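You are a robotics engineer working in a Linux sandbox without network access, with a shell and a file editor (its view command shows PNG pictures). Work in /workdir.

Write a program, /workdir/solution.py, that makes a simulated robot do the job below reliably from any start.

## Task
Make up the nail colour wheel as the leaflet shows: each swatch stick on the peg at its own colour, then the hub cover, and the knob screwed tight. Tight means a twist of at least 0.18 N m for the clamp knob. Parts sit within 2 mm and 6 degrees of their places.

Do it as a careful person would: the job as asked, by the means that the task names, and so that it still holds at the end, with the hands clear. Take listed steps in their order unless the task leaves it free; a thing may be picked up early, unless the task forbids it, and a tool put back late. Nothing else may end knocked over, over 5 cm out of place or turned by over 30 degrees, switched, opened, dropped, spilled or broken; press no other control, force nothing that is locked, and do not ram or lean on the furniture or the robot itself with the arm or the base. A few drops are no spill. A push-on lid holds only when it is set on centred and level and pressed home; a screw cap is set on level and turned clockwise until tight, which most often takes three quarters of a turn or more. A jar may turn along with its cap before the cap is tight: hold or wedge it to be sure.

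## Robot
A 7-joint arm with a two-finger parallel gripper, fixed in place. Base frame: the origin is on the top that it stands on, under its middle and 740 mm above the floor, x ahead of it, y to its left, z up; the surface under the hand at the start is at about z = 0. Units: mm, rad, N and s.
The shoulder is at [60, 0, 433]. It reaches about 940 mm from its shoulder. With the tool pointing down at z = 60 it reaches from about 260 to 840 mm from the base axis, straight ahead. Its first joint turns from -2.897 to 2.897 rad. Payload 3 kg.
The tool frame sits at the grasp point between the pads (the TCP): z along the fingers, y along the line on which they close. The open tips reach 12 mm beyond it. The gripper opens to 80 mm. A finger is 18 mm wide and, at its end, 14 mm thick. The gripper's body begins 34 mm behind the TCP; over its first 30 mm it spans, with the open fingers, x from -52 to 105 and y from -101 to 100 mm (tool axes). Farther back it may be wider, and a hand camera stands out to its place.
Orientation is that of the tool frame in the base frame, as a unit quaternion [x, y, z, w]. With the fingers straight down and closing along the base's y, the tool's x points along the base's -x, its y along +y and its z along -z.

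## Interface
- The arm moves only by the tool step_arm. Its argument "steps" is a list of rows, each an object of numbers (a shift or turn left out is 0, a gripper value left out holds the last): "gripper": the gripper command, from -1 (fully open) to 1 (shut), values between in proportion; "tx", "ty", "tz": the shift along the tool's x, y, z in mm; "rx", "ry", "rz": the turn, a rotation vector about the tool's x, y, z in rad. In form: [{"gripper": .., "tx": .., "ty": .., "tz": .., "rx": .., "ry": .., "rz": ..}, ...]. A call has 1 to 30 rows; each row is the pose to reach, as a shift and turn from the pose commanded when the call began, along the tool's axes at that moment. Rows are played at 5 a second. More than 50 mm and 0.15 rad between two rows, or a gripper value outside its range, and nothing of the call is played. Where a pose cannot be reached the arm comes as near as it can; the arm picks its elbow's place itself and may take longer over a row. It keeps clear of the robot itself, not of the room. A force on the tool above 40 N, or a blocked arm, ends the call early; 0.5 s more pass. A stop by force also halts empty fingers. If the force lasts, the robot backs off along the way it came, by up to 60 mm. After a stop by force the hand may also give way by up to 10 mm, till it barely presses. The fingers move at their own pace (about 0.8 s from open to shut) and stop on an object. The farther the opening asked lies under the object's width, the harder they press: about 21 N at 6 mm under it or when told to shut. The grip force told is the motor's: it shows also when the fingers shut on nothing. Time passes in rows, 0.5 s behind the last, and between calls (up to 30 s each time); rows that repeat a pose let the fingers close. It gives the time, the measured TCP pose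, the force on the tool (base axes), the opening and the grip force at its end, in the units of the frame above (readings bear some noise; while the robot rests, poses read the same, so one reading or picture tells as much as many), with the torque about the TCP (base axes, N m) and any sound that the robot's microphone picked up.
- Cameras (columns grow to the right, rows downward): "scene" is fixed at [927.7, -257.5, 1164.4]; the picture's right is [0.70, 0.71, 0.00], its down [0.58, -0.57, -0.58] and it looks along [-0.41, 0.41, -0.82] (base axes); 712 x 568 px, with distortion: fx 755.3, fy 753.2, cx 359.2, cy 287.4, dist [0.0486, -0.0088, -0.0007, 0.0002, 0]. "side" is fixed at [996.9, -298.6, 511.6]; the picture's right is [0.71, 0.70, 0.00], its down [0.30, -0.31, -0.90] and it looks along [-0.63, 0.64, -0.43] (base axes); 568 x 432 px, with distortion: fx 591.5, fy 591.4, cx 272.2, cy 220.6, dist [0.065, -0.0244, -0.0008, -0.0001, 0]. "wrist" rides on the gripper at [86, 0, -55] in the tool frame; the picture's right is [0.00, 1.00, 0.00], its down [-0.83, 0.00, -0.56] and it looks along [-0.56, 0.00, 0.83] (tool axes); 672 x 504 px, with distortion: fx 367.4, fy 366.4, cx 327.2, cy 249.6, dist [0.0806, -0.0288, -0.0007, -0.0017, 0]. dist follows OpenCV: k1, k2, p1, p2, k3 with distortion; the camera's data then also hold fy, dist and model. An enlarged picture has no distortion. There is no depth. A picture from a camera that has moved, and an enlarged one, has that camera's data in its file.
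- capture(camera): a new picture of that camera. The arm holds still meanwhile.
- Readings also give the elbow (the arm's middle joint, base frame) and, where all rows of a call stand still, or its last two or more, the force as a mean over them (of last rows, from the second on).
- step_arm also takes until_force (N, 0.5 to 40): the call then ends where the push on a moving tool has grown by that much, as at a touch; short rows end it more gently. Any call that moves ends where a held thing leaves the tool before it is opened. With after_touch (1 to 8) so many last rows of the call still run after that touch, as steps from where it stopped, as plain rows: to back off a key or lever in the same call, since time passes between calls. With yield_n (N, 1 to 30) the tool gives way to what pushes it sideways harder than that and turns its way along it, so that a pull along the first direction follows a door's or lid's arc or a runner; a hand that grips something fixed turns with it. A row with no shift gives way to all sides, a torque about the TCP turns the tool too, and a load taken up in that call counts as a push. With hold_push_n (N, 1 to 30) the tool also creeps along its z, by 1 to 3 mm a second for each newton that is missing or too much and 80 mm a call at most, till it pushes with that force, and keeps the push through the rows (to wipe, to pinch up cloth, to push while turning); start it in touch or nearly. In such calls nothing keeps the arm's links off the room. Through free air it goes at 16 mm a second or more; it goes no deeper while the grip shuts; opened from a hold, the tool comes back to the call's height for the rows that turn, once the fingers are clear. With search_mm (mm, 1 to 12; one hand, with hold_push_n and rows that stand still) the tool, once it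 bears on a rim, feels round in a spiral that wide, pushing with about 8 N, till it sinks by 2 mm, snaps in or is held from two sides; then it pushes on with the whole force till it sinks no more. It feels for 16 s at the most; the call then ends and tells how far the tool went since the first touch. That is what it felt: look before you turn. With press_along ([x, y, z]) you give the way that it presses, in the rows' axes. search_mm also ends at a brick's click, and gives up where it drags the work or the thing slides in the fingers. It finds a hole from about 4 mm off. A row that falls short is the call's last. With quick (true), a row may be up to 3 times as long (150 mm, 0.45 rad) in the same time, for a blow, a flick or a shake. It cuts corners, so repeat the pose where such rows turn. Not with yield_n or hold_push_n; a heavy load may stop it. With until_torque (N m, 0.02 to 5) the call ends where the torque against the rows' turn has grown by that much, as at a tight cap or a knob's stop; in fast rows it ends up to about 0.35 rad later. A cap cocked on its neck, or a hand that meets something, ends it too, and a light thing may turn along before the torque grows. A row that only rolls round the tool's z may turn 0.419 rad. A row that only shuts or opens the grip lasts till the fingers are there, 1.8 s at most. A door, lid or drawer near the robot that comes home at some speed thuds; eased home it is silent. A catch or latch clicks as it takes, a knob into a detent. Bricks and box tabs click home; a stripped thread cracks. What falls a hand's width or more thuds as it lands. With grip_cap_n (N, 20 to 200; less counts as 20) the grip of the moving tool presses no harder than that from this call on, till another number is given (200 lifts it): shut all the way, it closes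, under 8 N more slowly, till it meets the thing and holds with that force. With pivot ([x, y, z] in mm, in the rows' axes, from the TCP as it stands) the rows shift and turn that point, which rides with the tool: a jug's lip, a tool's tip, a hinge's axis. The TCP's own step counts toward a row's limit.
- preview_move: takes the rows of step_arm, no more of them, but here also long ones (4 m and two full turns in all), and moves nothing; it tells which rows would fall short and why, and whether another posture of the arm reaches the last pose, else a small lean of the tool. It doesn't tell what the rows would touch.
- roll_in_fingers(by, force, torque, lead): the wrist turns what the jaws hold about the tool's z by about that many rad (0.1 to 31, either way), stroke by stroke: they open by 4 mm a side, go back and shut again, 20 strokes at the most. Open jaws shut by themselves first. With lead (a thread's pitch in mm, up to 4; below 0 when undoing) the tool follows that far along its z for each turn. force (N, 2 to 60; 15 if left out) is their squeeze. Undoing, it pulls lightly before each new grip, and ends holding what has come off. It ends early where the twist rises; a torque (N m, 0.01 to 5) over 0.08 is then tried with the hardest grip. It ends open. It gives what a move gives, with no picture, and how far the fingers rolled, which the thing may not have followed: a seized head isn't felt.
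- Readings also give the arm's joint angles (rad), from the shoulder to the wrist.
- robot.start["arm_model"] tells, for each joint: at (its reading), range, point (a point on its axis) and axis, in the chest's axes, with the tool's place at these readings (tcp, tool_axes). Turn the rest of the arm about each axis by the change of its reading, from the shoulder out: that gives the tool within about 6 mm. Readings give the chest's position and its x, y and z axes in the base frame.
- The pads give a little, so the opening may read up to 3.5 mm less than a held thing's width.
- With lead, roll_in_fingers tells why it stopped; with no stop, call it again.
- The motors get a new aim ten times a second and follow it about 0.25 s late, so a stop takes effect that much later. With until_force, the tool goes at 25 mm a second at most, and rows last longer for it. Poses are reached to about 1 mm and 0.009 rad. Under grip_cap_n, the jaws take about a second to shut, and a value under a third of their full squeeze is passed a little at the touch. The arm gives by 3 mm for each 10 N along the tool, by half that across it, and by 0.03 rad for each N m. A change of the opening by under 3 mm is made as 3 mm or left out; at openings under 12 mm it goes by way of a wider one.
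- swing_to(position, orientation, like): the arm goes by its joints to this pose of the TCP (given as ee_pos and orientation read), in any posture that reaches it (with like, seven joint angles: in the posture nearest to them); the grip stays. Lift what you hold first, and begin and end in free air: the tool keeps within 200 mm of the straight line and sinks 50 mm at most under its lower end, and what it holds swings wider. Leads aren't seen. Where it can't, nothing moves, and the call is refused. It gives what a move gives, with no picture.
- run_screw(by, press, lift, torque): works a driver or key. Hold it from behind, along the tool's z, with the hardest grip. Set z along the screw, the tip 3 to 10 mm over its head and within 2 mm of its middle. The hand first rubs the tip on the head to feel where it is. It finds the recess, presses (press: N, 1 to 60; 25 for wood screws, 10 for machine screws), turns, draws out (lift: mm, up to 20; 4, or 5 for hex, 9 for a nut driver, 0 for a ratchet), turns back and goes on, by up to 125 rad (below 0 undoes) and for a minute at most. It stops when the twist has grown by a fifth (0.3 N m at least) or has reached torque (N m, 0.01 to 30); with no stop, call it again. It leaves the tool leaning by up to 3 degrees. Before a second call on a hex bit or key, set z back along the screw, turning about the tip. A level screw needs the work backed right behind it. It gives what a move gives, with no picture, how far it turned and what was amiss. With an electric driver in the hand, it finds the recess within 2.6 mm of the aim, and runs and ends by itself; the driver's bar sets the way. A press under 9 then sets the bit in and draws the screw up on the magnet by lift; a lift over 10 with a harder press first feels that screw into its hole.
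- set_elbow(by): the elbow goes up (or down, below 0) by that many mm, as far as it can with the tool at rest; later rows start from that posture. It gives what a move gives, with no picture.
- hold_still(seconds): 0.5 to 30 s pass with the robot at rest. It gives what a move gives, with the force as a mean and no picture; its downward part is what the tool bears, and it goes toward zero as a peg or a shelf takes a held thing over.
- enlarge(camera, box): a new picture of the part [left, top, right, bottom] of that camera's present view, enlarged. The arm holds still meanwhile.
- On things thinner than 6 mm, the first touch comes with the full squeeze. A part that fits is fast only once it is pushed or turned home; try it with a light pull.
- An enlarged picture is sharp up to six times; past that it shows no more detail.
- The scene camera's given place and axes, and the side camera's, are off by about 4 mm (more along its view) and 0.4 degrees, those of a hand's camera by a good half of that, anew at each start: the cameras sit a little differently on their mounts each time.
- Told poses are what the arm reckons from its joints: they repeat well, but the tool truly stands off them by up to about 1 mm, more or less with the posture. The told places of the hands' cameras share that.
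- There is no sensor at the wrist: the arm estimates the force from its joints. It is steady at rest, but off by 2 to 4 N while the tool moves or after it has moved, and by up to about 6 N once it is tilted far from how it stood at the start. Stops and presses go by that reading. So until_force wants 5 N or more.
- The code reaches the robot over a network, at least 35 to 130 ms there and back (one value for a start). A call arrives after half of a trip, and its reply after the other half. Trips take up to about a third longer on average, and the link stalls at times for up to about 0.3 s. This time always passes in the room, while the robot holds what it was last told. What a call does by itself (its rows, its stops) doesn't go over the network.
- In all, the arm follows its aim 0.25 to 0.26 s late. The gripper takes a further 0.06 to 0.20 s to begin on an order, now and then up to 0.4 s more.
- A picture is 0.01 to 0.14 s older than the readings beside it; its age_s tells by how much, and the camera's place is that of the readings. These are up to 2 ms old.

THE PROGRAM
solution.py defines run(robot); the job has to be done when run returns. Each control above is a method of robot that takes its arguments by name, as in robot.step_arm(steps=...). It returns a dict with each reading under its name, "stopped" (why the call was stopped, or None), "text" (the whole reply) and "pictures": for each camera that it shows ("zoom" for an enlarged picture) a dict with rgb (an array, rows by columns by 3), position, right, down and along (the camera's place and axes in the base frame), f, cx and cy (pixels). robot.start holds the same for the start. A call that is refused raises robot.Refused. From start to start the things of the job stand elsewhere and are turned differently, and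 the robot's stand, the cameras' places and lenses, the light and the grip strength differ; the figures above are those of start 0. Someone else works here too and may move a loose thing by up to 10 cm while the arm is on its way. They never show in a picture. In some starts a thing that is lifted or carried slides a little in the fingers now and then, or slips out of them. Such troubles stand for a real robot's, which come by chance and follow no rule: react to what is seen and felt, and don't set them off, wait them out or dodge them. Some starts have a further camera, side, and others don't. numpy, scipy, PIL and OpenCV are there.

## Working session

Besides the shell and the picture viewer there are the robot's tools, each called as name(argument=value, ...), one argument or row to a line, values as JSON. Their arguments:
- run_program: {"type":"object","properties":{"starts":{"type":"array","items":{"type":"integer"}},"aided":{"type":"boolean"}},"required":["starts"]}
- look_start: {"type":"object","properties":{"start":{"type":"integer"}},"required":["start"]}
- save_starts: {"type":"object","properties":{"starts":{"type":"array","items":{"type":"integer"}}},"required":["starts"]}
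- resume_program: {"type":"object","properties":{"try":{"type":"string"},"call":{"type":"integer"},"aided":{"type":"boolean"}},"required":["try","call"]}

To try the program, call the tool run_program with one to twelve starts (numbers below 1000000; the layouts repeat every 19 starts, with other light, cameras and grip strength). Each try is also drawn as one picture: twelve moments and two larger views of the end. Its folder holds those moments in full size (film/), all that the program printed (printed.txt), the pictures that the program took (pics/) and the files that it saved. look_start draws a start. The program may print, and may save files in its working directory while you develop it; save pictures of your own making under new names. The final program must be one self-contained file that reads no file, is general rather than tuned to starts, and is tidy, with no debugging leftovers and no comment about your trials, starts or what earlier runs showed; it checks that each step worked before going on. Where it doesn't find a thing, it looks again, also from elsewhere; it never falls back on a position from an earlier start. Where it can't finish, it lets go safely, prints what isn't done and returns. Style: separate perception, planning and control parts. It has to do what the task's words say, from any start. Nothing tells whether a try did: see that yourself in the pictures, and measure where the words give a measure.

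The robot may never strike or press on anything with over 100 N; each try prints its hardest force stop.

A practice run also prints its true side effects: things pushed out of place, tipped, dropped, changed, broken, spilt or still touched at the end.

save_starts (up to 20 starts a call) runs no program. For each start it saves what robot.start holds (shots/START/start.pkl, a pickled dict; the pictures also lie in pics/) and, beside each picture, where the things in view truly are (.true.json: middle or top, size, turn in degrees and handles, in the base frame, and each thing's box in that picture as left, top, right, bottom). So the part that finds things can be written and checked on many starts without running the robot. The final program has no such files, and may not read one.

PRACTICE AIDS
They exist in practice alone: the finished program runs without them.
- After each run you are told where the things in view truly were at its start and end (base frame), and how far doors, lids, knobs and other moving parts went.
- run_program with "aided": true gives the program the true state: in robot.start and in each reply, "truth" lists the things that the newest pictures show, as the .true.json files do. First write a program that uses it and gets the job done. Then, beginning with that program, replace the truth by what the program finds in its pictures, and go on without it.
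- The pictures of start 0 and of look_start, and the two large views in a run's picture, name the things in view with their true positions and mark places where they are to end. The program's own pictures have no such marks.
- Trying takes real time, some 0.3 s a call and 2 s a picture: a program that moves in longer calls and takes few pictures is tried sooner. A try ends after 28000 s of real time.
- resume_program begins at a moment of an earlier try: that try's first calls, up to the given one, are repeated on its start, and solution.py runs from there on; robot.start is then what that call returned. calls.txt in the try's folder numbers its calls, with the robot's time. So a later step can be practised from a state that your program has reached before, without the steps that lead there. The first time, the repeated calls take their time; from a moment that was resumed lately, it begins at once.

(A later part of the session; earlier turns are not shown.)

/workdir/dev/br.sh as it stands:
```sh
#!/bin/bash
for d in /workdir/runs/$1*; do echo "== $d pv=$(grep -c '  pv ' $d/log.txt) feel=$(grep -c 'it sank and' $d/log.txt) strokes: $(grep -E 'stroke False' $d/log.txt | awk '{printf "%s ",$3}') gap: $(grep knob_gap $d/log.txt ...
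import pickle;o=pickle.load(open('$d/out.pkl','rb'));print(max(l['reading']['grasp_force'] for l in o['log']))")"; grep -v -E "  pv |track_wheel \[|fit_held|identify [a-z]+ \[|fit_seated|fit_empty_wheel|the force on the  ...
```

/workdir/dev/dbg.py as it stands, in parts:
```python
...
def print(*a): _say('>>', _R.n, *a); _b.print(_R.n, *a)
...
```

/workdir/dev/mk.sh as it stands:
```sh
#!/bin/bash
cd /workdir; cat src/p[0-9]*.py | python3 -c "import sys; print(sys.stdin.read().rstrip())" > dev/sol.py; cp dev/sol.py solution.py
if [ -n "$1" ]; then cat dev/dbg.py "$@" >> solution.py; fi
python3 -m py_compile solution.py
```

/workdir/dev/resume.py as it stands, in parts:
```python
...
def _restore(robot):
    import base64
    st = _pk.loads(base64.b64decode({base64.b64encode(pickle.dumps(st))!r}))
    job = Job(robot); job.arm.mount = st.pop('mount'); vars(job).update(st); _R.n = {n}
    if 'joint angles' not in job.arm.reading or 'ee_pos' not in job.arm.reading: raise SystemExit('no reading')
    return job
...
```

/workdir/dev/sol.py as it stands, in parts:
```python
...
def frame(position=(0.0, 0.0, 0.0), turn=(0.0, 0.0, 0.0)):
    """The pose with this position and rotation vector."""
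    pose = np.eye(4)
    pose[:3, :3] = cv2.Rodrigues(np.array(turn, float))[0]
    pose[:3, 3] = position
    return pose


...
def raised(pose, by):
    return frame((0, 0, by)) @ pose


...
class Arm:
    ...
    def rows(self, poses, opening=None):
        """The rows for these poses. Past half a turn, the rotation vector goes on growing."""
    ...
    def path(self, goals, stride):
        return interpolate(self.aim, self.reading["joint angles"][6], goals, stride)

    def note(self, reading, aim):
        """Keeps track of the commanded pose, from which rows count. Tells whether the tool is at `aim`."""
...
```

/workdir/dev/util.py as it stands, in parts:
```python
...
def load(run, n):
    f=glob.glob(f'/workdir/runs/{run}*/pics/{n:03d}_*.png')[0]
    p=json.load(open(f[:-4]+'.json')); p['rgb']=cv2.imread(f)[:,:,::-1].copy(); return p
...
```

```bash
cd /workdir && dev/br.sh 033 260; echo; grep -n "" runs/033_start27/log.txt | tail -60 | cut -c1-260
```

```text
== /workdir/runs/033_start22 pv=0 feel=1 strokes: 0.17 0.28 0.31  gap: -0.36 -0.38 -0.35 -0.52  grip 21.5
   miss 457 [-0.4 -0.5  4.3] [ 0.1 -0.1 -0. ] [427.4 297.3  58.7] 2.88 [0.003, 0.771, 0.506, 2.271, -1.131, 0.38, -2.08]
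   miss 464 [0.4 0.4 4.3] [ 0.  -0.1  0.6] [428.7 296.6  58.8] 2.88 [-0.002, 0.773, 0.508, 2.269, -1.131, 0.38, -2.075]
   miss 469 [-0.9 -0.8  2.6] [-0.3 -0.  -0.9] [427.5 297.5  60.9] 1.67 [0.199, 0.7, 0.335, 2.302, -0.909, 0.276, -1.016]
== /workdir/runs/033_start23 pv=0 feel=3 strokes: 0.3 0.33 0.22  gap: -0.51 -0.46 -0.44 -0.51  grip 23.8
   miss 456 [ 1.2 -0.   2.2] [ 0.1 -0.  -0.4] [439.5 278.2  61.1] 1.68 [0.168, 0.691, 0.316, 2.314, -0.895, 0.253, -1.033]
   miss 458 [-0.6 -1.8  2.6] [-0.1 -0.   0.1] [438.3 279.7  58.5] 2.88 [-0.026, 0.764, 0.492, 2.278, -1.134, 0.37, -2.068]
   miss 463 [1.6 0.4 2.3] [-0.5  0.1 -0.4] [440.  277.7  61.2] 1.69 [0.164, 0.691, 0.323, 2.311, -0.894, 0.269, -1.033]
   miss 465 [ 0.2 -1.3  3.6] [-0.3  0.   0. ] [439.7 279.   57.6] 2.88 [-0.028, 0.766, 0.492, 2.274, -1.136, 0.374, -2.066]
   miss 472 [ 0.  -0.   4.6] [-0.3 -0.   0.7] [438.2 279.   58.1] 2.88 [-0.028, 0.764, 0.49, 2.278, -1.141, 0.367, -2.054]
== /workdir/runs/033_start26 pv=0 feel=3 strokes: 0.46 0.36 0.31  gap: -0.71 -0.69 -0.68 -0.65  grip 33.4
   [149 267s step_arm] [563.3, 379.2, 60.3] F=[-0.6, -0.3, -1.6] T=[0.07, -0.16, 0.01] w=0.0 row 4: the held thing left the tool; the commanded pose is now the measured one  | 
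>> 149 teal: the arm did not get there: stopped in row 4: the held thing left the tool; the commanded pose is now the measured one
  157 identify_askew teal [529.7 376.1  35.9] [ 1.7 -0.1  2.8] q=0.98 end:1.00 hol:1.00 nai:1.00 roo:1.00 sid:0.93
   miss 483 [-0.3 -0.1  3.7] [-0.2  0.1  0.8] [396.5 322.   59.1] 2.89 [0.461, 0.658, 0.182, 2.354, -0.682, 0.176, -2.356]
   miss 490 [-0.2 -0.   3.8] [-0.  -0.3 -0.1] [395.3 321.1  58.7] 2.89 [0.438, 0.663, 0.199, 2.353, -0.716, 0.183, -2.347]
   miss 497 [-0.3  0.1  4.1] [0.1 0.1 0.1] [395.5 320.8  58.5] 2.89 [0.401, 0.67, 0.223, 2.346, -0.787, 0.194, -2.292]
== /workdir/runs/033_start27 pv=9 feel=1 strokes:  gap:  grip 39.6
   [214 333s step_arm] [452.9, 265.3, 31.7] F=[-0.3, -0.4, 1.2] T=[0.01, 0.08, 0.03] w=9.9 row 1: the force on the tool passed its limit at 40 N (the readings are from after the stop); the commanded pose is now the measured one  | 
   miss 372 [ 106.7 -303.4   16.4] [ 0.1 -9.9 -0.1] [107.4 320.4  83.6] -1.94 [2.145, 0.51, -0.44, 2.7, 0.895, 0.23, 2.061]
>> 372 cover: the arm did not get there: out of reach
   miss 373 [ 107.1 -303.3   16. ] [  0. -10.   0.] [107.4 320.2  84. ] -1.94 [2.149, 0.508, -0.445, 2.702, 0.894, 0.232, 2.065]
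>> 373 cover: the arm did not get there: out of reach
   miss 374 [ -3.8   0.1 -21.9] [-0.  -0.  -0.1] [107.4 320.2  84. ] 3.63 [2.149, 0.508, -0.445, 2.702, 0.894, 0.232, 2.065]
>> 374 cover: the arm did not get there: out of reach
   miss 375 [ 106.3 -303.5   16. ] [  0.  -10.   -0.1] [107.4 320.2  84. ] -1.94 [2.149, 0.508, -0.445, 2.702, 0.894, 0.232, 2.065]
>> 375 cover: the arm did not get there: out of reach
   miss 376 [ -3.8   0.1 -21.9] [-0.  -0.  -0.1] [107.4 320.2  84. ] 3.63 [2.149, 0.508, -0.445, 2.702, 0.894, 0.232, 2.065]
>> 376 cover: the arm did not get there: out of reach
   miss 377 [ 106.3 -303.5   16. ] [  0.  -10.   -0.1] [107.4 320.2  84. ] -1.94 [2.149, 0.508, -0.445, 2.702, 0.894, 0.232, 2.065]
>> 377 cover: the arm did not get there: out of reach
   miss 378 [ -3.8   0.1 -21.9] [-0.  -0.  -0.1] [107.4 320.2  84. ] 3.63 [2.149, 0.508, -0.445, 2.702, 0.894, 0.232, 2.065]
>> 378 cover: the arm did not get there: out of reach
   miss 379 [ -3.8   0.1 -21.9] [-0.  -0.  -0.1] [107.4 320.2  84. ] 3.63 [2.149, 0.508, -0.445, 2.702, 0.894, 0.232, 2.065]
>> 379 cover: the arm did not get there: out of reach
   miss 383 [ 3.5  0.1 19.3] [0.1 0.1 0. ] [106.7 322.8  80.4] 3.63 [2.133, 0.522, -0.428, 2.69, 0.899, 0.227, 2.063]
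>> 383 cover: the arm did not get there: out of reach
   miss 385 [12.   0.  68.7] [0.1 0.1 0. ] [106.7 322.8  80.3] 3.63 [2.133, 0.522, -0.428, 2.688, 0.899, 0.227, 2.063]
>> 385 not done: putting on the cover, putting on the knob, tightening the knob
== /workdir/runs/033_start32 pv=0 feel=5 strokes: 0.24 0.48 0.48  gap: -0.68 -0.72 -0.77 -0.56  grip 44.5
   miss 461 [2.4 0.5 1. ] [ 0.1 -0.1 -0. ] [459.8 326.1  62.1] 1.68 [0.215, 0.75, 0.361, 2.18, -0.805, 0.342, -1.115]
   miss 468 [-2.  -0.9  2.6] [-0.  -0.  -0.7] [457.7 330.3  59.5] 1.68 [0.22, 0.761, 0.365, 2.171, -0.813, 0.346, -1.114]
  471 track_wheel None
   miss 472 [-0.3  2.   1.7] [0.  0.  0.7] [513.3 351.1 159.1] 2.91 [-0.106, 0.719, 0.749, 2.066, -0.805, 0.672, -2.381]
  474 track_wheel None
  474 find_wheel [-0.5  0.7 -0.1] [  0.    0.  -12.4]
>> 474 tightening: the wheel was not seen where it had been
   miss 480 [-1.7  0.3  2.3] [ 0.1  0.1 -0.8] [458.1 329.7  60.2] 1.69 [0.222, 0.759, 0.363, 2.173, -0.812, 0.346, -1.117]
   miss 482 [0.9 1.8 2.8] [0.  0.1 0.6] [459.7 328.4  57.4] 2.89 [0.028, 0.84, 0.538, 2.138, -1.054, 0.454, -2.152]
== /workdir/runs/033_start34 pv=0 feel=1 strokes: 0.22 0.2 0.14 0.34  gap: -0.13 -0.26 -0.13 -0.33  grip 40.7
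   miss 458 [0.1 0.1 3.2] [-0.4 -0.   0.6] [435.7 265.8  59.8] 2.89 [-0.192, 0.812, 0.616, 2.292, -1.272, 0.457, -1.986]
   miss 463 [-1.2 -1.   2.4] [ 0.1 -0.1 -0.4] [435.5 266.8  61.3] 1.68 [-0.037, 0.738, 0.473, 2.313, -1.14, 0.34, -0.864]
   miss 465 [-0.3  1.9  2.7] [ 0.1 -0.1 -0.2] [435.9 264.9  58.6] 2.88 [-0.176, 0.805, 0.597, 2.293, -1.271, 0.436, -2.0]
   miss 470 [-1.4 -0.9  2.4] [ 0.3 -0.2 -0.4] [435.5 266.7  61.2] 1.68 [-0.016, 0.73, 0.452, 2.316, -1.115, 0.323, -0.881]
   miss 472 [-0.3  1.6  2.9] [ 0.1 -0.1  0.1] [435.8 265.1  58.3] 2.88 [-0.162, 0.799, 0.585, 2.293, -1.253, 0.428, -2.007]
   miss 479 [0.  1.1 3.7] [-0.3 -0.2  0.9] [436.4 264.4  59. ] 2.88 [-0.145, 0.787, 0.569, 2.295, -1.244, 0.419, -1.99]
== /workdir/runs/033_start36 pv=0 feel=2 strokes: 0.01 0.1 -0.02 0.27 0.12 0.22 0.25 0.26  gap: -0.53 -0.52 -0.53 -0.47  grip 21.5
   miss 410 [-0.2  0.4  4.2] [-0.3  0.  -0.3] [447.7 309.4  65.7] 2.88 [0.295, 0.689, 0.271, 2.262, -0.712, 0.269, -2.365]
   miss 459 [-0.1  0.3  4.9] [-0.1 -0.2  0. ] [448.7 306.5  58. ] 2.88 [0.232, 0.724, 0.312, 2.243, -0.808, 0.288, -2.295]
   miss 466 [-0.5  0.1  3.8] [-0.   0.  -0.3] [448.3 306.3  59.8] 2.89 [0.195, 0.728, 0.344, 2.241, -0.852, 0.304, -2.271]
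   miss 473 [ 0.3 -0.3  3.6] [-0.  -0.2 -0.1] [449.8 306.4  59.3] 2.88 [0.166, 0.74, 0.372, 2.231, -0.883, 0.323, -2.248]
   miss 480 [-0.1  0.2  4.5] [-0.3  0.1 -0.1] [449.3 305.6  57.9] 2.88 [0.148, 0.747, 0.384, 2.227, -0.927, 0.328, -2.217]
   miss 487 [-0.4  0.   4.4] [ 0.1 -0.3  0. ] [449.3 304.8  58. ] 2.89 [0.119, 0.756, 0.41, 2.225, -0.944, 0.344, -2.206]
   miss 492 [-0.2 -0.2  3.2] [ 0.1 -0.1 -0.1] [450.  304.9  60.3] 1.68 [0.332, 0.695, 0.23, 2.267, -0.642, 0.241, -1.213]
   miss 499 [-0.2 -0.7  3.4] [ 0.2  0.1 -0.2] [450.4 304.2  59. ] 1.68 [0.316, 0.702, 0.239, 2.262, -0.677, 0.244, -1.187]
   miss 501 [-1.   1.1  3.5] [ 0.1 -0.1 -0.1] [449.9 302.8  55.5] 2.89 [0.086, 0.773, 0.433, 2.218, -0.991, 0.356, -2.18]
== /workdir/runs/033_start37 pv=0 feel=2 strokes: 0.04 0.34 0.31  gap: -0.21 -0.48 -0.54 -0.32  grip 44.7
   miss 470 [-0.2 -0.2  3.7] [-0.3 -0.1  0.4] [491.1 223.   58.2] 2.88 [-0.164, 0.778, 0.489, 2.238, -1.084, 0.384, -2.105]
   miss 475 [-0.1 -0.1  2.9] [ 0.4  0.1 -0.5] [491.2 223.7  60.7] 1.67 [0.037, 0.705, 0.311, 2.274, -0.824, 0.274, -1.079]
== /workdir/runs/033_start39 pv=1 feel=2 strokes: 0.02 0.01 0.21 0.4 0.23  gap: -0.47 -0.63 -0.68 -0.67  grip 38.9
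>> 224 pink: it has to be laid down and taken at another slant
  241 identify_askew pink [509.3  31.2  35.7] [-2.  -0.9 67.2] q=0.99 end:1.00 hol:1.00 nai:1.00 roo:1.00 sid:0.96
   miss 307 [  0.9  -0.5 -12.5] [0.3 0.1 0.1] [300.9 -47.2  51.9] 2.18 [0.281, 0.754, -0.552, 2.906, -0.73, -0.574, -1.475]
   miss 308 [  0.8   0.3 -11.6] [ 0.3 -0.   0.1] [300.1 -47.4  51. ] 2.18 [0.281, 0.761, -0.55, 2.906, -0.728, -0.581, -1.477]
   miss 309 [  0.8   0.3 -11.6] [ 0.3 -0.   0.1] [300.1 -47.4  51. ] 2.18 [0.281, 0.761, -0.55, 2.906, -0.728, -0.581, -1.477]
>> 309 black: the arm did not get there: out of reach
>> 416 knob: the fingers did not close on it
  426 identify_askew knob [  24.1 -247.3   40. ] [ 3.7 -0.7 -0.4] q=1.00 ski:1.00 top:1.00
   miss 451 [-0.1 -1.   0. ] [ 0.4  0.  -3.6] [ 323.5 -100.3   69.6] -1.32 [-2.426, 1.726, 0.953, 2.829, -2.201, 1.546, 2.077]
   miss 466 [-0.1 -0.4  2.8] [0.  0.1 0.1] [ 323.3 -101.5   66.6] 2.88 [-1.747, 0.869, 0.846, 2.731, -1.92, 0.653, -1.63]
   miss 470 [-0.5 -0.6  0. ] [ 0.1 -0.1 -3.4] [ 322.6 -102.    68.3] -1.32 [-2.438, 1.726, 0.944, 2.831, -2.215, 1.543, 2.079]
   miss 476 [-0.3 -0.3 -0.2] [ 0.1  0.4 -2.9] [ 322.1 -103.    67.8] -1.31 [-2.447, 1.726, 0.942, 2.829, -2.21, 1.534, 2.079]
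   miss 482 [-0.3 -0.4 -0.4] [-0.  -0.2 -3. ] [ 321.4 -103.9   67.5] -1.31 [-2.447, 1.726, 0.939, 2.831, -2.222, 1.539, 2.084]
   miss 488 [-0.5 -0.8  0.3] [ 0.   0.3 -3.2] [ 320.6 -105.    65.4] -1.31 [-2.452, 1.724, 0.935, 2.826, -2.217, 1.531, 2.075]
   miss 494 [-0.2 -0.4 -0.2] [ 0.1  0.2 -3.1] [ 320.5 -105.2   65.7] -1.31 [-2.456, 1.726, 0.935, 2.827, -2.222, 1.538, 2.077]
   miss 500 [-0.5 -0.4 -0.3] [-0.  -0.  -2.9] [ 319.9 -106.9   64.8] -1.31 [-2.461, 1.726, 0.93, 2.827, -2.227, 1.534, 2.08]
   miss 506 [-0.3 -0.8 -0.1] [ 0.2  0.1 -2. ] [ 318.9 -107.7   63.8] -1.31 [-2.471, 1.728, 0.925, 2.827, -2.232, 1.531, 2.082]
   miss 515 [0.3 0.5 3.2] [ 0.1  0.1 -0. ] [ 318.5 -109.2   60.3] 2.89 [-1.74, 0.867, 0.812, 2.719, -1.941, 0.634, -1.611]
   miss 522 [0.1 0.5 2.5] [0.1 0.  0.1] [ 318.3 -109.5   61. ] 2.88 [-1.681, 0.82, 0.775, 2.714, -1.934, 0.578, -1.581]
   miss 529 [-0.2 -0.1  4.1] [-0.   0.2  0.2] [ 318.3 -108.4   58.3] 2.89 [-1.611, 0.791, 0.726, 2.702, -1.944, 0.531, -1.539]
   miss 536 [-0.1 -0.8  3. ] [-0.1  0.  -0. ] [ 318.6 -108.2   59.6] 2.89 [-1.546, 0.749, 0.686, 2.698, -1.93, 0.48, -1.52]
== /workdir/runs/033_start43 pv=0 feel=1 strokes: 0.27 0.34 0.38  gap: -0.44 -0.57 -0.37 -0.49  grip 44.6
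   miss 464 [0.3 0.1 3.2] [ 0.1 -0.  -0.8] [210.  516.2  58.9] 1.68 [0.801, 0.799, 0.394, 2.103, -0.805, 0.391, -1.136]
   miss 471 [-0.2 -0.4  3.2] [-0.1 -0.1 -0.7] [209.3 516.4  59.2] 1.68 [0.785, 0.805, 0.41, 2.1, -0.824, 0.401, -1.124]
== /workdir/runs/033_start44 pv=0 feel=1 strokes: 0.1 0.04 0.23 0.3 0.3  gap: -0.4 -0.31 -0.35 -0.37  grip 27.4
>> 133 green: it did not go down into its seat
   miss 463 [ 0.3 -0.9  3.5] [-0.2 -0.  -0.3] [414.6 282.4  60.8] 2.88 [0.014, 0.731, 0.471, 2.328, -1.164, 0.34, -2.042]
   miss 470 [-0.1 -0.3  3.9] [ 0.  -0.1  0. ] [414.3 282.2  59.2] 2.89 [0.009, 0.737, 0.475, 2.327, -1.168, 0.34, -2.039]
   miss 477 [ 0.  -0.7  5. ] [ 0.1 -0.1  0.1] [414.3 282.3  58. ] 2.88 [0.009, 0.742, 0.475, 2.323, -1.173, 0.342, -2.032]
   miss 482 [-2.7  0.   3.2] [-0.1 -0.1 -0.8] [412.7 283.6  60.3] 1.69 [0.204, 0.675, 0.305, 2.358, -0.96, 0.229, -0.977]
   miss 484 [0.7 2.6 1.8] [-0.2  0.4  0.8] [414.4 281.5  58.5] 2.89 [0.009, 0.738, 0.469, 2.325, -1.189, 0.335, -2.012]
   miss 489 [-0.6  0.1  2.8] [-0.  -0.1 -0.5] [414.2 281.9  60.4] 1.68 [0.199, 0.675, 0.307, 2.358, -0.953, 0.23, -0.983]
   miss 491 [ 0.4 -0.1  2.5] [0. 0. 0.] [414.5 282.1  57.9] 2.89 [0.0, 0.745, 0.48, 2.321, -1.176, 0.344, -2.035]
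== /workdir/runs/033_start47 pv=0 feel=3 strokes: -0.01 0.0 0.19 0.33 0.4  gap: -0.27 -0.46 -0.43 -0.43  grip 25.9
   miss 132 [-4.  -2.5  2.4] [-0.1 -1.  -0.1] [150.3 398.6  29.5] 2.51 [1.045, 0.693, 0.192, 2.429, -0.3, 0.213, -2.347]
>> 133 green: it did not go down into its seat
   miss 445 [0.3 0.2 2.9] [-0.3  0.  -0.1] [196.4 430.5  63.7] 2.89 [1.011, 0.623, 0.136, 2.409, -0.644, 0.141, -2.391]
   miss 470 [0.2 0.8 3.6] [-0.2 -0.2  0.1] [198.9 428.2  59.9] 2.88 [0.977, 0.637, 0.152, 2.4, -0.698, 0.145, -2.349]
   miss 477 [0.1 0.4 2.9] [-0.1  0.   0.1] [199.7 428.1  60.8] 2.88 [0.942, 0.641, 0.176, 2.395, -0.749, 0.155, -2.314]
   miss 484 [-0.2 -0.   4.7] [-0.1 -0.   0.4] [200.1 427.5  57.8] 2.89 [0.923, 0.653, 0.187, 2.384, -0.794, 0.162, -2.272]
   miss 489 [-0.8 -0.1  2.9] [ 0.  -0.1 -0.7] [199.9 427.4  60.5] 1.68 [1.114, 0.62, 0.065, 2.435, -0.384, 0.096, -1.401]
   miss 491 [-0.4  1.   2.8] [0.  0.3 0.5] [200.5 426.5  57.7] 2.89 [0.897, 0.656, 0.202, 2.384, -0.845, 0.161, -2.236]

113:  296 fit_seated black q=0.96 nai:1.00 roo:1.00 sid:0.91
114:  296 sits_right True black 0.02 brown +0.13
115:  303 identify grey [261.8 248.1  35.6] [-0.4 -0.7  0.6] [ 0.   0.  -0.1]
116:  pickcol grey 0.01 black +0.11
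117:  311 fit_held [ 0.3  0.9 -0.4] [-1.3 -0.4 -0.2] q=0.96 end:1.00 hol:0.86 nai:1.00 roo:1.00 sid:1.00
118:  311 track_wheel [-0.1 -0.   0. ] [0. 0. 0.]
119:  313 fit_held [-0.1 -0.1  0.1] [1.2 0.1 0. ] q=1.00 end:1.00 hol:1.00 nai:1.00 roo:1.00 sid:1.00
120:  313 track_wheel [-0.2 -0.  -0. ] [ 0.  0. -0.]
121:   [315 478s step_arm] [370.4, 327.1, 36.3] F=[0.8, -0.3, 1.4] T=[0.13, 0.21, 0.01] w=9.1 row 4: the force on the tool changed by as much as was asked; the commanded pose now lies on the row's line, as far along as the tool got  | 
122:   [316 483s step_arm] [369.1, 327.5, 29.8] F=[-0.5, 0.6, 1.1] T=[-0.06, -0.01, -0.16] w=9.1 row 5: it sank and bears again, or is held from two sides; the commanded pose is now the measured one  | 
123:  320 track_wheel [0.3 0.1 0.1] [ 0.  0. -0.]
124:  320 fit_seated grey q=0.98 nai:0.96 roo:1.00 sid:1.00
125:  320 sits_right True grey 0.01 white +0.11
126:  328 identify white [589.5 272.3  35.9] [-0.1  0.1  0.7] [0. 0. 0.]
127:  pickcol white 0.03 grey +0.07
128:  339 fit_held [ 0.7  0.7 -0.2] [ 1.9 -0.2 -0.1] q=0.96 end:1.00 hol:0.86 nai:1.00 roo:1.00 sid:1.00
129:  339 track_wheel [-0.1  0.2  0.1] [ 0.  0. -0.]
130:  341 fit_held [-0.4 -0.3  0.1] [ 1.4  0.2 -0.1] q=0.94 end:1.00 hol:0.79 nai:1.00 roo:1.00 sid:1.00
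131:  341 track_wheel [ 0.1 -0.1  0. ] [ 0.  0. -0.]
132:  347 track_wheel [-0.2  0.1 -0.2] [0. 0. 0.]
133:  347 fit_seated white q=0.95 nai:0.96 roo:0.80 sid:1.00
134:  347 sits_right True white 0.01 grey +0.10
135:  352 track_wheel [ 0.1 -0.2 -0.2] [0. 0. 0.]
136:  357 track_wheel [-0.1  0.4  0.1] [ 0.  0. -0.]
137:  357 fit_seated red q=0.91 nai:1.00 roo:1.00 sid:0.81
138:  357 fit_seated orange q=0.95 nai:1.00 roo:1.00 sid:0.88
139:  357 fit_seated yellow q=0.93 nai:1.00 roo:1.00 sid:0.85
140:  357 fit_seated green q=0.82 nai:0.91 roo:1.00 sid:0.68
141:  357 fit_seated teal q=0.98 nai:0.97 roo:1.00 sid:0.98
142:  357 fit_seated blue q=0.85 nai:1.00 roo:1.00 sid:0.66
143:  357 fit_seated purple q=0.96 nai:1.00 roo:1.00 sid:0.91
144:  357 fit_seated pink q=0.96 nai:1.00 roo:1.00 sid:0.91
145:  357 fit_seated brown q=0.89 nai:1.00 roo:0.70 sid:0.87
146:  357 fit_seated black q=0.81 nai:1.00 roo:0.80 sid:0.65
147:  357 fit_seated grey q=0.99 nai:1.00 roo:1.00 sid:0.98
148:  357 fit_seated white q=0.72 nai:0.96 roo:0.70 sid:0.54
149:  grasp cover [ 6. -9. 69.] 3.66
150:  365 identify cover [108.8 271.1  41.5] [3.7 0.6 2.2] [ 0.  0. -0.]
151:  grasp cover [ 6. -9. 70.] 3.66
152:   miss 372 [ 106.7 -303.4   16.4] [ 0.1 -9.9 -0.1] [107.4 320.4  83.6] -1.94 [2.145, 0.51, -0.44, 2.7, 0.895, 0.23, 2.061]
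153:>> 372 cover: the arm did not get there: out of reach
154:   miss 373 [ 107.1 -303.3   16. ] [  0. -10.   0.] [107.4 320.2  84. ] -1.94 [2.149, 0.508, -0.445, 2.702, 0.894, 0.232, 2.065]
155:>> 373 cover: the arm did not get there: out of reach
156:   miss 374 [ -3.8   0.1 -21.9] [-0.  -0.  -0.1] [107.4 320.2  84. ] 3.63 [2.149, 0.508, -0.445, 2.702, 0.894, 0.232, 2.065]
157:>> 374 cover: the arm did not get there: out of reach
158:   miss 375 [ 106.3 -303.5   16. ] [  0.  -10.   -0.1] [107.4 320.2  84. ] -1.94 [2.149, 0.508, -0.445, 2.702, 0.894, 0.232, 2.065]
159:>> 375 cover: the arm did not get there: out of reach
160:   miss 376 [ -3.8   0.1 -21.9] [-0.  -0.  -0.1] [107.4 320.2  84. ] 3.63 [2.149, 0.508, -0.445, 2.702, 0.894, 0.232, 2.065]
161:>> 376 cover: the arm did not get there: out of reach
162:   miss 377 [ 106.3 -303.5   16. ] [  0.  -10.   -0.1] [107.4 320.2  84. ] -1.94 [2.149, 0.508, -0.445, 2.702, 0.894, 0.232, 2.065]
163:>> 377 cover: the arm did not get there: out of reach
164:   miss 378 [ -3.8   0.1 -21.9] [-0.  -0.  -0.1] [107.4 320.2  84. ] 3.63 [2.149, 0.508, -0.445, 2.702, 0.894, 0.232, 2.065]
165:>> 378 cover: the arm did not get there: out of reach
166:   miss 379 [ -3.8   0.1 -21.9] [-0.  -0.  -0.1] [107.4 320.2  84. ] 3.63 [2.149, 0.508, -0.445, 2.702, 0.894, 0.232, 2.065]
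167:>> 379 cover: the arm did not get there: out of reach
168:   [380 580s step_arm] [107.6, 320.1, 41.9] F=[-2.0, -1.4, 2.3] T=[0.08, -0.15, -0.01] w=26.2 row 11: the force on the tool changed by as much as was asked; the commanded pose now lies on the row's line, as far along as the tool got  | 
169:   miss 383 [ 3.5  0.1 19.3] [0.1 0.1 0. ] [106.7 322.8  80.4] 3.63 [2.133, 0.522, -0.428, 2.69, 0.899, 0.227, 2.063]
170:>> 383 cover: the arm did not get there: out of reach
171:   miss 385 [12.   0.  68.7] [0.1 0.1 0. ] [106.7 322.8  80.3] 3.63 [2.133, 0.522, -0.428, 2.688, 0.899, 0.227, 2.063]
172:>> 385 not done: putting on the cover, putting on the knob, tightening the knob
```

View /workdir/runs/033_start27/film.png

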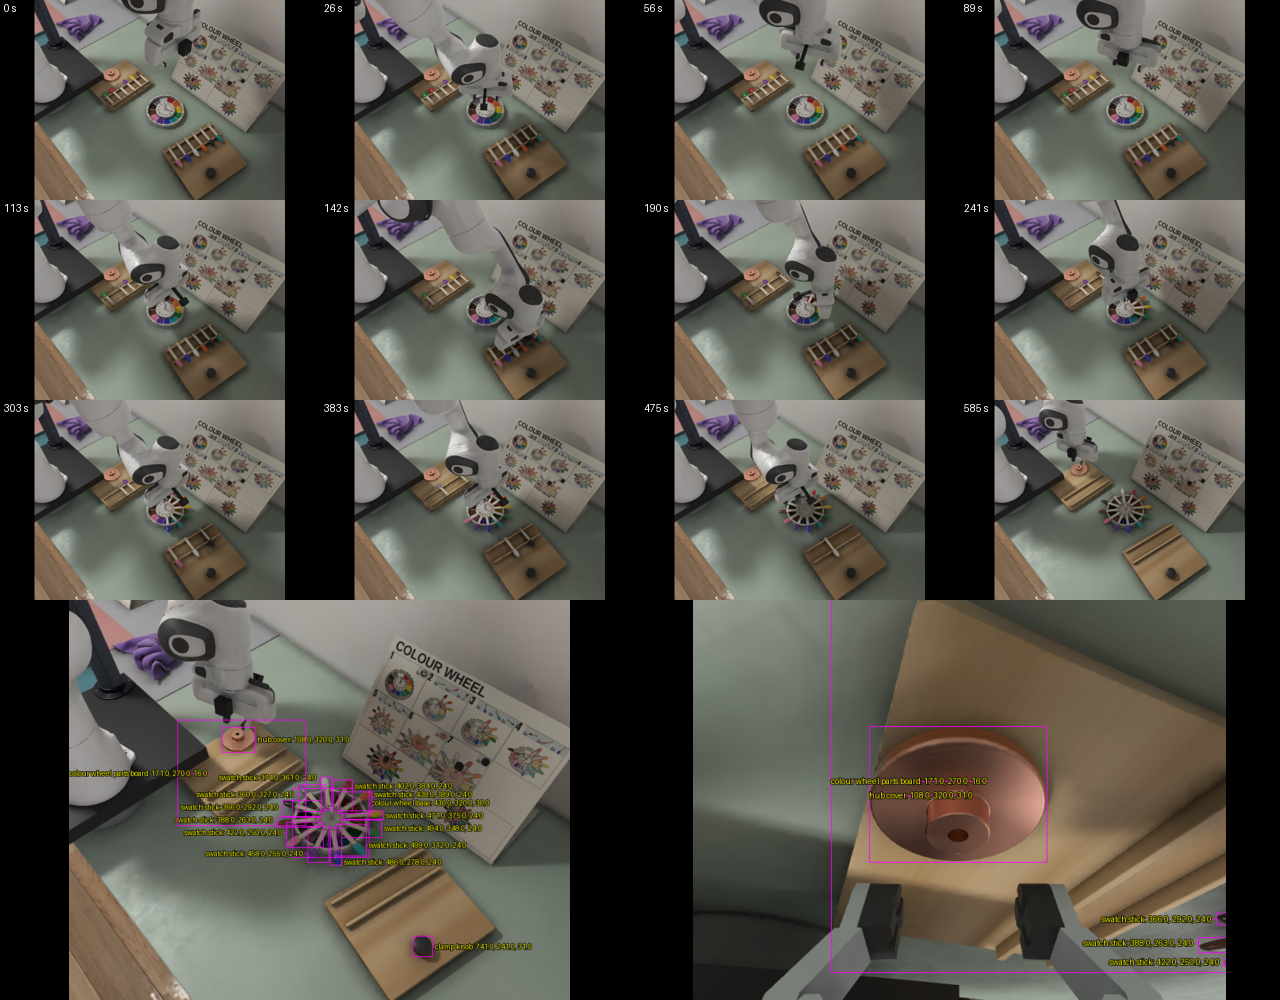

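```bash
cd /workdir && cat dev/dbg.py | head -120; sed -n '205,218p;360,386p' runs/033_start27/calls.txt | cut -c1-300; grep -n -B6 -A8 "214 333s" runs/033_start27/log.txt | cut -c1-250; grep "  pv " runs/033_start27/log.txt | cut -c1-500
```

```text
import pickle as _pk, builtins as _b, time as _time
np.set_printoptions(suppress=True, linewidth=200)
_LOG = []; _TXT = []
def _say(*a): _TXT.append(" ".join(map(str, a)))
def _p6(P, ref=None):
    d = difference(np.eye(4) if ref is None else ref, P)
    return f"{d[:3].round(1)} {np.degrees(d[3:]).round(1)}"
def _sup(f): return f"q={f.quality:.2f} " + " ".join(f"{k[:3]}:{v:.2f}" for k, v in f.support.items())
class _Robot:
    def __init__(s, r): s._r = r; s.start = r.start; s.Refused = r.Refused; s.n = 0; s.truth = None; s.last = r.start; s.job = None
    def __getattr__(s, name):
        def call(**kw):
            s.n += 1
            r = getattr(s._r, name)(**kw)
            if r.get('truth'): s.truth = r['truth']
            if name in ('capture', 'enlarge'):
                j = s.job; pic = dict(list(r['pictures'].values())[0]); pic['rgb'] = np.asarray(pic['rgb'], np.uint8)
                _LOG.append(dict(n=s.n, pic=pic, reading={k: v for k, v in s.last.items() if k != 'pictures'}, truth=r.get('truth'),
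                                 wheel=j.wheel, held=j.held, seated=list(j.seated), parts=dict(j.parts)))
            elif name == 'preview_move':
                if 'every row' not in r['text']: _say('   pv', s.n, r['text'][17:170])
            else:
                s.last = r
                t = r['text'].split('time_s')[0].strip().replace('\n', ' ')
                if r.get('stopped') or 'sound' in r or name not in ('step_arm', 'set_elbow') or t:
                    _say(f"   [{s.n} {r['time_s']:.0f}s {name}] {r['ee_pos']} F={r['force']} T={r['ft_torque']} w={r['width']} {(r.get('stopped') or '')[11:150]} {r.get('sound','')} | {t[:250]}")
            return r
        return call
def _wrapf(name, show):
    f = globals()[name]
    def g(*a, **k):
        r = f(*a, **k); _say(f"  {_R.n} {name}", show(r, *a)); return r
    globals()[name] = g
_wrapf('fit_held', lambda r, v, s, hand, held: _p6(r.pose, hand @ held) + ' ' + _sup(r))
_wrapf('fit_seated', lambda r, v, name, w: name + ' ' + _sup(r))
_wrapf('track_wheel', lambda r, v, g, s: None if r is None else _p6(r, g))
_wrapf('identify', lambda r, v, name, last: f"{name} " + ('None' if r is None else f"{r[:3,3].round(1)} {_p6(r, last[name])}"))
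_wrapf('fit_empty_wheel', lambda r, *a: f"{_p6(r.pose)} {_sup(r)}")
def print(*a): _say('>>', _R.n, *a); _b.print(_R.n, *a)
_Job = Job
class Job(_Job):
    def __init__(s, robot):
        global _R
        _R = _Robot(robot); _R.job = s
        super().__init__(_R)
def _dump():
    j = _R.job
    open('log.txt', 'w').write("\n".join(_TXT) + "\n")
    _pk.dump(dict(log=_LOG, mount=j.arm.mount, wheel=j.wheel, parts=j.parts, homes=j.homes, seated=j.seated, open_space=j.open_space), open('out.pkl', 'wb'))
_cg = _Job.choose_grasp
def _choose(s, name, f):
    g = _cg(s, name, f); d = difference(plain_grasp(name, s.parts[name]), g)
    if np.abs(d[3:5]).max() > 0.01 or (name in COLOURS and abs(d[5]) > 0.01): _say('  grasp', name, np.degrees(d[3:]).round(0), round(twist(g), 2))
    return g
Job.choose_grasp = _choose
_wrapf('identify_askew', lambda r, v, name, *a: f"{name} " + ('None' if r is None else f"{_p6(r.pose)} {_sup(r)}"))
_note = Arm.note
def _note2(s, reading, aim):
    r = _note(s, reading, aim)
    if not r and not reading['stopped']: _say('   miss', _R.n, _p6(s.pose, aim), s.pose[:3, 3], round(twist(aim), 2), reading['joint angles'])
    return r
Arm.note = _note2
_wrapf('knob_gap', lambda r, *a: r and round(r, 2))
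_wrapf('find_wheel', lambda r, v, g, s: None if r is None else _p6(r, g))
_wrapf('spot_wheel', lambda r, *a: [round(x[0], 2) for x in r])
205 316.3 s step_arm
206 317.5 s set_elbow
207 322.5 s step_arm
208 326.3 s step_arm
209 326.4 s capture
210 328.6 s step_arm
211 328.7 s capture
212 330.3 s step_arm
213 332.2 s step_arm
214 333.1 s step_arm
215 334.3 s step_arm
216 335.7 s step_arm
217 336.9 s step_arm
218 337.0 s capture
360 554.3 s step_arm
361 557.9 s step_arm
362 559.4 s set_elbow
363 559.5 s preview_move
364 562.9 s step_arm
365 563.0 s capture
366 563.4 s preview_move
367 564.8 s step_arm
368 566.6 s step_arm
369 567.9 s step_arm
370 569.1 s step_arm
371 570.3 s step_arm
372 571.1 s step_arm
373 571.9 s step_arm
374 572.7 s step_arm
375 573.5 s step_arm
376 574.3 s step_arm
377 575.1 s step_arm
378 576.0 s step_arm
379 576.8 s step_arm
380 579.6 s step_arm
381 580.8 s step_arm
382 582.0 s step_arm
383 583.0 s step_arm
384 584.2 s step_arm
385 585.0 s step_arm
78-  pickcol purple 0.01 blue +0.17
79-  209 fit_held [ 0.6 -0.2 -0.6] [-0.7  3.1  0.1] q=0.96 end:1.00 hol:0.86 nai:1.00 roo:1.00 sid:1.00
80-  209 track_wheel [-0.1  0.1  0.1] [0. 0. 0.]
81-  211 fit_held [-0.5 -0.1  0.5] [0.4 0.4 0. ] q=1.00 end:1.00 hol:1.00 nai:1.00 roo:1.00 sid:1.00
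82-  211 track_wheel [-0.2 -0.1 -0.2] [ 0.   0.  -0.1]
83-   [213 332s step_arm] [452.9, 265.3, 31.9] F=[0.4, -0.8, 0.8] T=[0.18, 0.11, 0.01] w=8.7 row 6: the force on the tool changed by as much as was asked; the commanded pose now lies on the row's line, as far along as the tool got  | 
84:   [214 333s step_arm] [452.9, 265.3, 31.7] F=[-0.3, -0.4, 1.2] T=[0.01, 0.08, 0.03] w=9.9 row 1: the force on the tool passed its limit at 40 N (the readings are from after the stop); the commanded pose is now the measured one  | 
85-  218 track_wheel [0.  0.1 0.3] [0.  0.  0.1]
86-  218 fit_seated purple q=0.98 nai:0.96 roo:1.00 sid:1.00
87-  218 sits_right True purple 0.03 blue +0.14
88-  225 identify pink [574.5 197.7  35.7] [-0.3  0.3  0.9] [0. 0. 0.]
89-  pickcol pink 0.01 white +0.28
90-  236 fit_held [ 0.5  0.  -0.1] [1.1 0.  0. ] q=0.96 end:1.00 hol:0.86 nai:1.00 roo:1.00 sid:1.00
91-  236 track_wheel [ 0.1 -0.1  0.1] [0. 0. 0.]
92-  238 fit_held [ 0.4 -0.1  0.1] [-1.1 -0.1  0.1] q=0.91 end:1.00 hol:0.79 nai:1.00 roo:0.80 sid:1.00
   pv 117  row 7 (row 7: the arm would meet the robot's body; short by 19.0 mm and 0.0 rad; another posture of the arm reaches the last pose)
   pv 118  row 7 (row 7: the arm would meet the robot's body; short by 16.0 mm and 0.0 rad; another posture of the arm reaches the last pose)
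   pv 119  row 7 (row 7: the arm would meet the robot's body; short by 20.0 mm and 0.0 rad; another posture of the arm reaches the last pose)
   pv 120  row 7 (row 7: the arm would meet the robot's body; short by 17.0 mm and 0.0 rad; another posture of the arm reaches the last pose)
   pv 121  row 7 (row 7: the arm would meet the robot's body; short by 15.0 mm and 0.0 rad; another posture of the arm reaches the last pose)
   pv 122  row 7 (row 7: the arm would meet the robot's body; short by 20.0 mm and 0.0 rad; another posture of the arm reaches the last pose)
   pv 123  row 7 (row 7: the arm would meet the robot's body; short by 20.0 mm and 0.0 rad; another posture of the arm reaches the last pose)
   pv 124  row 7 (row 7: the arm would meet the robot's body; short by 16.0 mm and 0.0 rad; another posture of the arm reaches the last pose)
   pv 125  row 7 (row 7: the arm would meet the robot's body; short by 20.0 mm and 0.0 rad; another posture of the arm reaches the last pose)
```

```bash
cd /workdir && cat dev/util.py dev/resume.py dev/b_flip.py; ls runs/033_start27
```

```text
import pickle, numpy as np, cv2
def sheet(ims, cols, path, names=None, scale=1.0):
    out=[]
    h=max(i.shape[0] for i in ims); w=max(i.shape[1] for i in ims)
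    for k,i in enumerate(ims):
        c=np.zeros((h,w,3),np.uint8); c[:i.shape[0],:i.shape[1]]=i[:,:,::-1]
        if scale!=1: c=cv2.resize(c,None,fx=scale,fy=scale,interpolation=cv2.INTER_AREA)
        if names: cv2.putText(c,str(names[k]),(5,20),0,0.6,(0,255,255),2)
        out.append(c)
    while len(out)%cols: out.append(out[0]*0)
    cv2.imwrite(path,np.vstack([np.hstack(out[i:i+cols]) for i in range(0,len(out),cols)]))
import json, glob, os
def load(run, n):
    f=glob.glob(f'/workdir/runs/{run}*/pics/{n:03d}_*.png')[0]
    p=json.load(open(f[:-4]+'.json')); p['rgb']=cv2.imread(f)[:,:,::-1].copy(); return p
def draw(view, outline, pose, im=None, clear=None, k=1):
    import sol
    im=view.image.astype(np.uint8).copy() if im is None else im
    m=sol.match_edges(view,outline,pose,1.1,clear); e=m.errors(view,pose)
    for p,f,r in zip(view.project(sol.apply(pose,m.edges.point)),m.found,e):
        cv2.circle(im,tuple(int(round(x)) for x in p),k,(0,255,0) if f and abs(r)<0.45 else (255,0,0),-1)
    return im
def overlay(v,items,box,k=3,gain=1.0,extra=None):
    """items: (outline,pose,clear)"""
    import sol
    x0,y0,x1,y1=box
    im=cv2.resize(np.clip(v.image[y0:y1,x0:x1]*gain,0,255).astype(np.uint8),None,fx=k,fy=k,interpolation=cv2.INTER_CUBIC)
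    P=lambda q: tuple(int(round(x)) for x in (q-[x0,y0]+0.5)*k-0.5)
    for outline,p,clear in items:
        m=sol.match_edges(v if clear is None else clear,outline,p,1.2); e=m.errors(p)
        for q,f,r,s in zip(v.project(sol.apply(p,m.edges.point)),m.found,e,m.scale):
            cv2.circle(im,P(q),2 if k>1 else 1,(0,255,0) if f and abs(r)<max(0.45,0.9/s) else (255,0,0),-1)
    if extra is not None:
        for q in v.project(extra): cv2.circle(im,P(q),1,(0,128,255),-1)
    return im
def entry(o,n):
    import sol
    l=[l for l in o['log'] if l['n']==n][0]; r=l['reading']
    H=sol.frame(r['ee_pos'],sol.Rotation.from_quat(r['orientation']).as_rotvec())
    v=sol.View(l['pic'],o['mount']); v=v.without([sol.apply(H,f) for f in sol.fingers(r['width'])],0.3)
    return v,H,l
np.set_printoptions(suppress=True,linewidth=200)
def p6(P,ref=np.eye(4)):
    import sol
    d=sol.difference(ref,P); return f"{d[:3].round(2)} {np.degrees(d[3:]).round(2)}"
"""usage: resume.py RUN N body.py : builds solution.py that restores the job's state as of picture N"""
import sys, pickle, glob, base64, subprocess
run, n, body = sys.argv[1], int(sys.argv[2]), sys.argv[3]
o = pickle.load(open(glob.glob(f'/workdir/runs/{run}*/out.pkl')[0], 'rb'))
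l = [l for l in o['log'] if l['n'] >= n]
l = l[0] if l else dict(o, held=None)
st = dict(wheel=l['wheel'], held=l['held'], seated=l['seated'], parts=l['parts'], homes=o['homes'], open_space=o['open_space'], mount=o['mount'])
src = f'''
def _restore(robot):
    import base64
    st = _pk.loads(base64.b64decode({base64.b64encode(pickle.dumps(st))!r}))
    job = Job(robot); job.arm.mount = st.pop('mount'); vars(job).update(st); _R.n = {n}
    if 'joint angles' not in job.arm.reading or 'ee_pos' not in job.arm.reading: raise SystemExit('no reading')
    return job
'''
open('/workdir/dev/_r.py', 'w').write(src)
subprocess.run(['/workdir/dev/mk.sh', 'dev/_r.py', body])
def run(robot):
    job = _restore(robot)
    try:
        if 'purple' not in job.seated: job.seated.append('purple')
        print('joints', job.arm.reading['joint angles'])
        job.limber_up(0.0)
        print('joints', job.arm.reading['joint angles'], job.arm.reading['ee_pos'])
        job.assemble('pink')
        print(job.seated)
    finally: _dump()
calls.txt
film
film.png
log.txt
out.pkl
pics
printed.txt
solution.py
```

```bash
cd /workdir && grep -h "passed its limit" runs/0*/log.txt | cut -c1-200; grep -l "passed its limit" runs/0*/log.txt; for s in 44 47; do echo == $s; awk '/identify green/{f=1} f{print} /sits_right True green/{exit}' runs/033_start$s/log.txt | cut -c1-220; done; python3 - <<'EOF'
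import pickle,glob
s=pickle.load(open(glob.glob('/workdir/shots/8/start.pkl')[0],'rb'))
print(s['arm_model'])
EOF
```

```text
   [454 531s step_arm] [72.0, 262.7, 41.8] F=[-2.4, 0.1, 1.4] T=[-0.05, -0.12, 0.12] w=42.2 row 2: the force on the tool passed its limit at 40 N (the readings are from after the stop); the commanded 
   [107 186s step_arm] [373.1, -135.8, 31.4] F=[0.8, 0.7, 0.8] T=[-0.01, 0.26, 0.08] w=11.2 row 1: the force on the tool passed its limit at 40 N (the readings are from after the stop); the commanded 
   [500 752s step_arm] [446.1, 311.1, 62.0] F=[-2.2, -4.1, 3.6] T=[0.03, 0.17, -0.12] w=31.0 row 2: the force on the tool passed its limit at 79 N (the readings are from after the stop); the commanded
   [214 333s step_arm] [452.9, 265.3, 31.7] F=[-0.3, -0.4, 1.2] T=[0.01, 0.08, 0.03] w=9.9 row 1: the force on the tool passed its limit at 40 N (the readings are from after the stop); the commanded p
runs/020_start2/log.txt
runs/021_start1/log.txt
runs/025_start17/log.txt
runs/033_start27/log.txt
== 44
  116 identify green [221.7 163.9  35.2] [-0.5 -0.4  0.7] [ 0.   0.  -0.3]
  pickcol green 0.15 black +0.13
  grasp green [ -0. -15.  -0.] 2.08
  127 fit_held [0.5 1.  0.1] [-0.6 -0.2  0.2] q=1.00 end:1.00 hol:1.00 nai:1.00 roo:1.00 sid:1.00
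  127 track_wheel [ 0.3 -0.2  0.2] [ 0.  0. -0.]
  129 fit_held [-0.7 -0.2  0.9] [-0.1 -6.2 -0.1] q=0.80 hol:0.33 nai:0.89 roo:1.00 sid:1.00
  129 track_wheel [-0.2  0.  -0.2] [0. 0. 0.]
   [131 232s step_arm] [469.5, 290.9, 31.8] F=[1.5, -0.3, -0.5] T=[0.08, 0.09, 0.18] w=9.2 row 4: the force on the tool changed by as much as was asked; the commanded pose now lies on the row's line, as far along as the 
   [132 246s step_arm] [469.8, 290.4, 29.8] F=[0.3, 0.4, -1.8] T=[0.18, -0.19, 0.15] w=9.2 row 5: it sank and bears again, or is held from two sides; the commanded pose is now the measured one  | 
>> 133 green: it did not go down into its seat
  135 fit_held [ 0.1  0.1 -2.1] [ 0.5  2.9 -0.2] q=1.00 end:1.00 hol:1.00 nai:1.00 sid:1.00
  135 track_wheel [ 0.2 -0.2 -0. ] [ 0.   0.  -0.2]
  137 fit_held [-0.6  0.   0.2] [-0.1  0.1 -0.1] q=1.00 hol:1.00 nai:1.00 roo:1.00 sid:1.00
  137 track_wheel [-0.1  0.1  0.1] [0. 0. 0.]
  143 track_wheel [ 0.3  0.  -0.2] [0.  0.  0.1]
  143 fit_seated green q=0.98 nai:0.96 roo:1.00 sid:1.00
  143 sits_right True green 0.05 teal +0.19
== 47
  119 identify green [148.2 275.3  35.2] [-1.3 -0.4  0.5] [0.  0.  0.1]
  pickcol green 0.14 black +0.14
  grasp green [ -1. -15.  -5.] 2.57
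  127 fit_held [0.5 0.7 0.2] [-0.4 -0.1 -0.1] q=0.94 end:1.00 hol:1.00 nai:0.90 roo:0.80 sid:1.00
  127 track_wheel [ 0.  -0.2 -0.3] [ 0.  0. -0.]
  129 fit_held [0.  0.1 0.9] [-1.2 -5.6 -0. ] q=0.80 hol:0.67 nai:0.78 roo:0.80 sid:1.00
  129 track_wheel [ 0.1 -0.2 -0.2] [ 0.  0. -0.]
   [131 228s step_arm] [155.2, 399.6, 31.3] F=[-0.2, -1.1, -0.1] T=[0.1, 0.01, 0.19] w=9.4 row 4: the force on the tool changed by as much as was asked; the commanded pose now lies on the row's line, as far along as the 
   miss 132 [-4.  -2.5  2.4] [-0.1 -1.  -0.1] [150.3 398.6  29.5] 2.51 [1.045, 0.693, 0.192, 2.429, -0.3, 0.213, -2.347]
>> 133 green: it did not go down into its seat
  135 fit_held [ 0.4  0.5 -2.8] [-0.3  2.1 -0.5] q=0.97 end:1.00 hol:0.92 nai:1.00 sid:1.00
  135 track_wheel [-1.2 -4.2  0. ] [ 0.   0.  -0.3]
  137 fit_held [-0.2  0.1  0. ] [ 0.3 -0.1 -0. ] q=0.94 hol:1.00 nai:1.00 roo:0.80
  137 track_wheel [-0. -0.  0.] [ 0.  0. -0.]
   [139 253s step_arm] [151.6, 398.5, 36.0] F=[0.3, 1.0, -0.9] T=[-0.14, 0.0, 0.21] w=9.4 row 3: the force on the tool changed by as much as was asked; the commanded pose now lies on the row's line, as far along as the t
   [140 257s step_arm] [150.5, 398.4, 29.0] F=[-0.3, 0.6, -0.2] T=[-0.06, -0.02, 0.27] w=9.4 row 5: it sank and bears again, or is held from two sides; the commanded pose is now the measured one  | 
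  144 track_wheel [ 0.6  0.2 -0.1] [0.  0.  0.3]
  144 fit_seated green q=0.97 nai:0.91 roo:1.00 sid:1.00
  144 sits_right True green 0.04 teal +0.23
{'at': [0.68207, -0.06667, -0.8306, 2.64121, -0.0946, 0.54716, -0.06597], 'range': [[-2.86234, 2.86234], [-1.72788, 1.72788], [-2.86234, 2.86234], [0.10472, 3.03687], [-2.86234, 2.86234], [-0.57596, 3.12414], [-3.64774, 2.07694]], 'point': [[60.0, 0.0, 0.0], [60.0, 0.0, 0.0], [43.7, -13.3, 315.3], [125.2, -25.6, 319.0], [394.0, -51.3, 33.9], [394.0, -51.3, 33.9], [481.8, -57.2, -73.1]], 'axis': [[0.0, 0.0, 1.0], [-0.6304, 0.7763, 0.0], [-0.0517, -0.042, 0.9978], [0.1468, 0.9879, 0.0492], [0.5193, -0.0346, -0.8539], [0.0666, 0.9978, 0.0001], [0.0002, 0.0, -1.0]], 'slides': [False, False, False, False, False, False, False], 'tcp': [481.8, -57.2, -173.1], 'tool_axes': [[-1.0, 0.0006, -0.0002], [0.0006, 1.0, 0.0], [0.0002, 0.0, -1.0]]}
```

```bash
cd /workdir && cat > dev/b_stuck.py <<'EOF'
def run(robot):
    job = _restore(robot); a = job.arm
    try:
        print('joints', a.reading['joint angles'], a.reading['ee_pos'], a.reading['elbow'])
        for name, g in dict(up=raised(a.aim, 20), up60=raised(a.aim, 60), out=frame((0, 40, 0)) @ a.aim, outx=frame((40, 0, 0)) @ a.aim,
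                            outup=frame((0, 40, 20)) @ a.aim, inx=frame((-40, 0, 0)) @ a.aim).items():
            print(name, robot.preview_move(steps=a.rows(a.path([g], 10.0)))['text'][:400])
        r = robot.step_arm(steps=a.rows(a.path([raised(a.aim, 20)], 10.0))); print(r['text'][:600]); a.note(r, a.aim)
        r = robot.set_elbow(by=400.0); print(r['text'][:700]); a.note(r, a.aim)
        print('up', robot.preview_move(steps=a.rows(a.path([raised(a.aim, 60)], 10.0)))['text'][:400])
        robot.capture(camera='scene')
    finally: pass
EOF
python3 dev/resume.py 033_start27 371 dev/b_stuck.py
```

```text
(no output)
```

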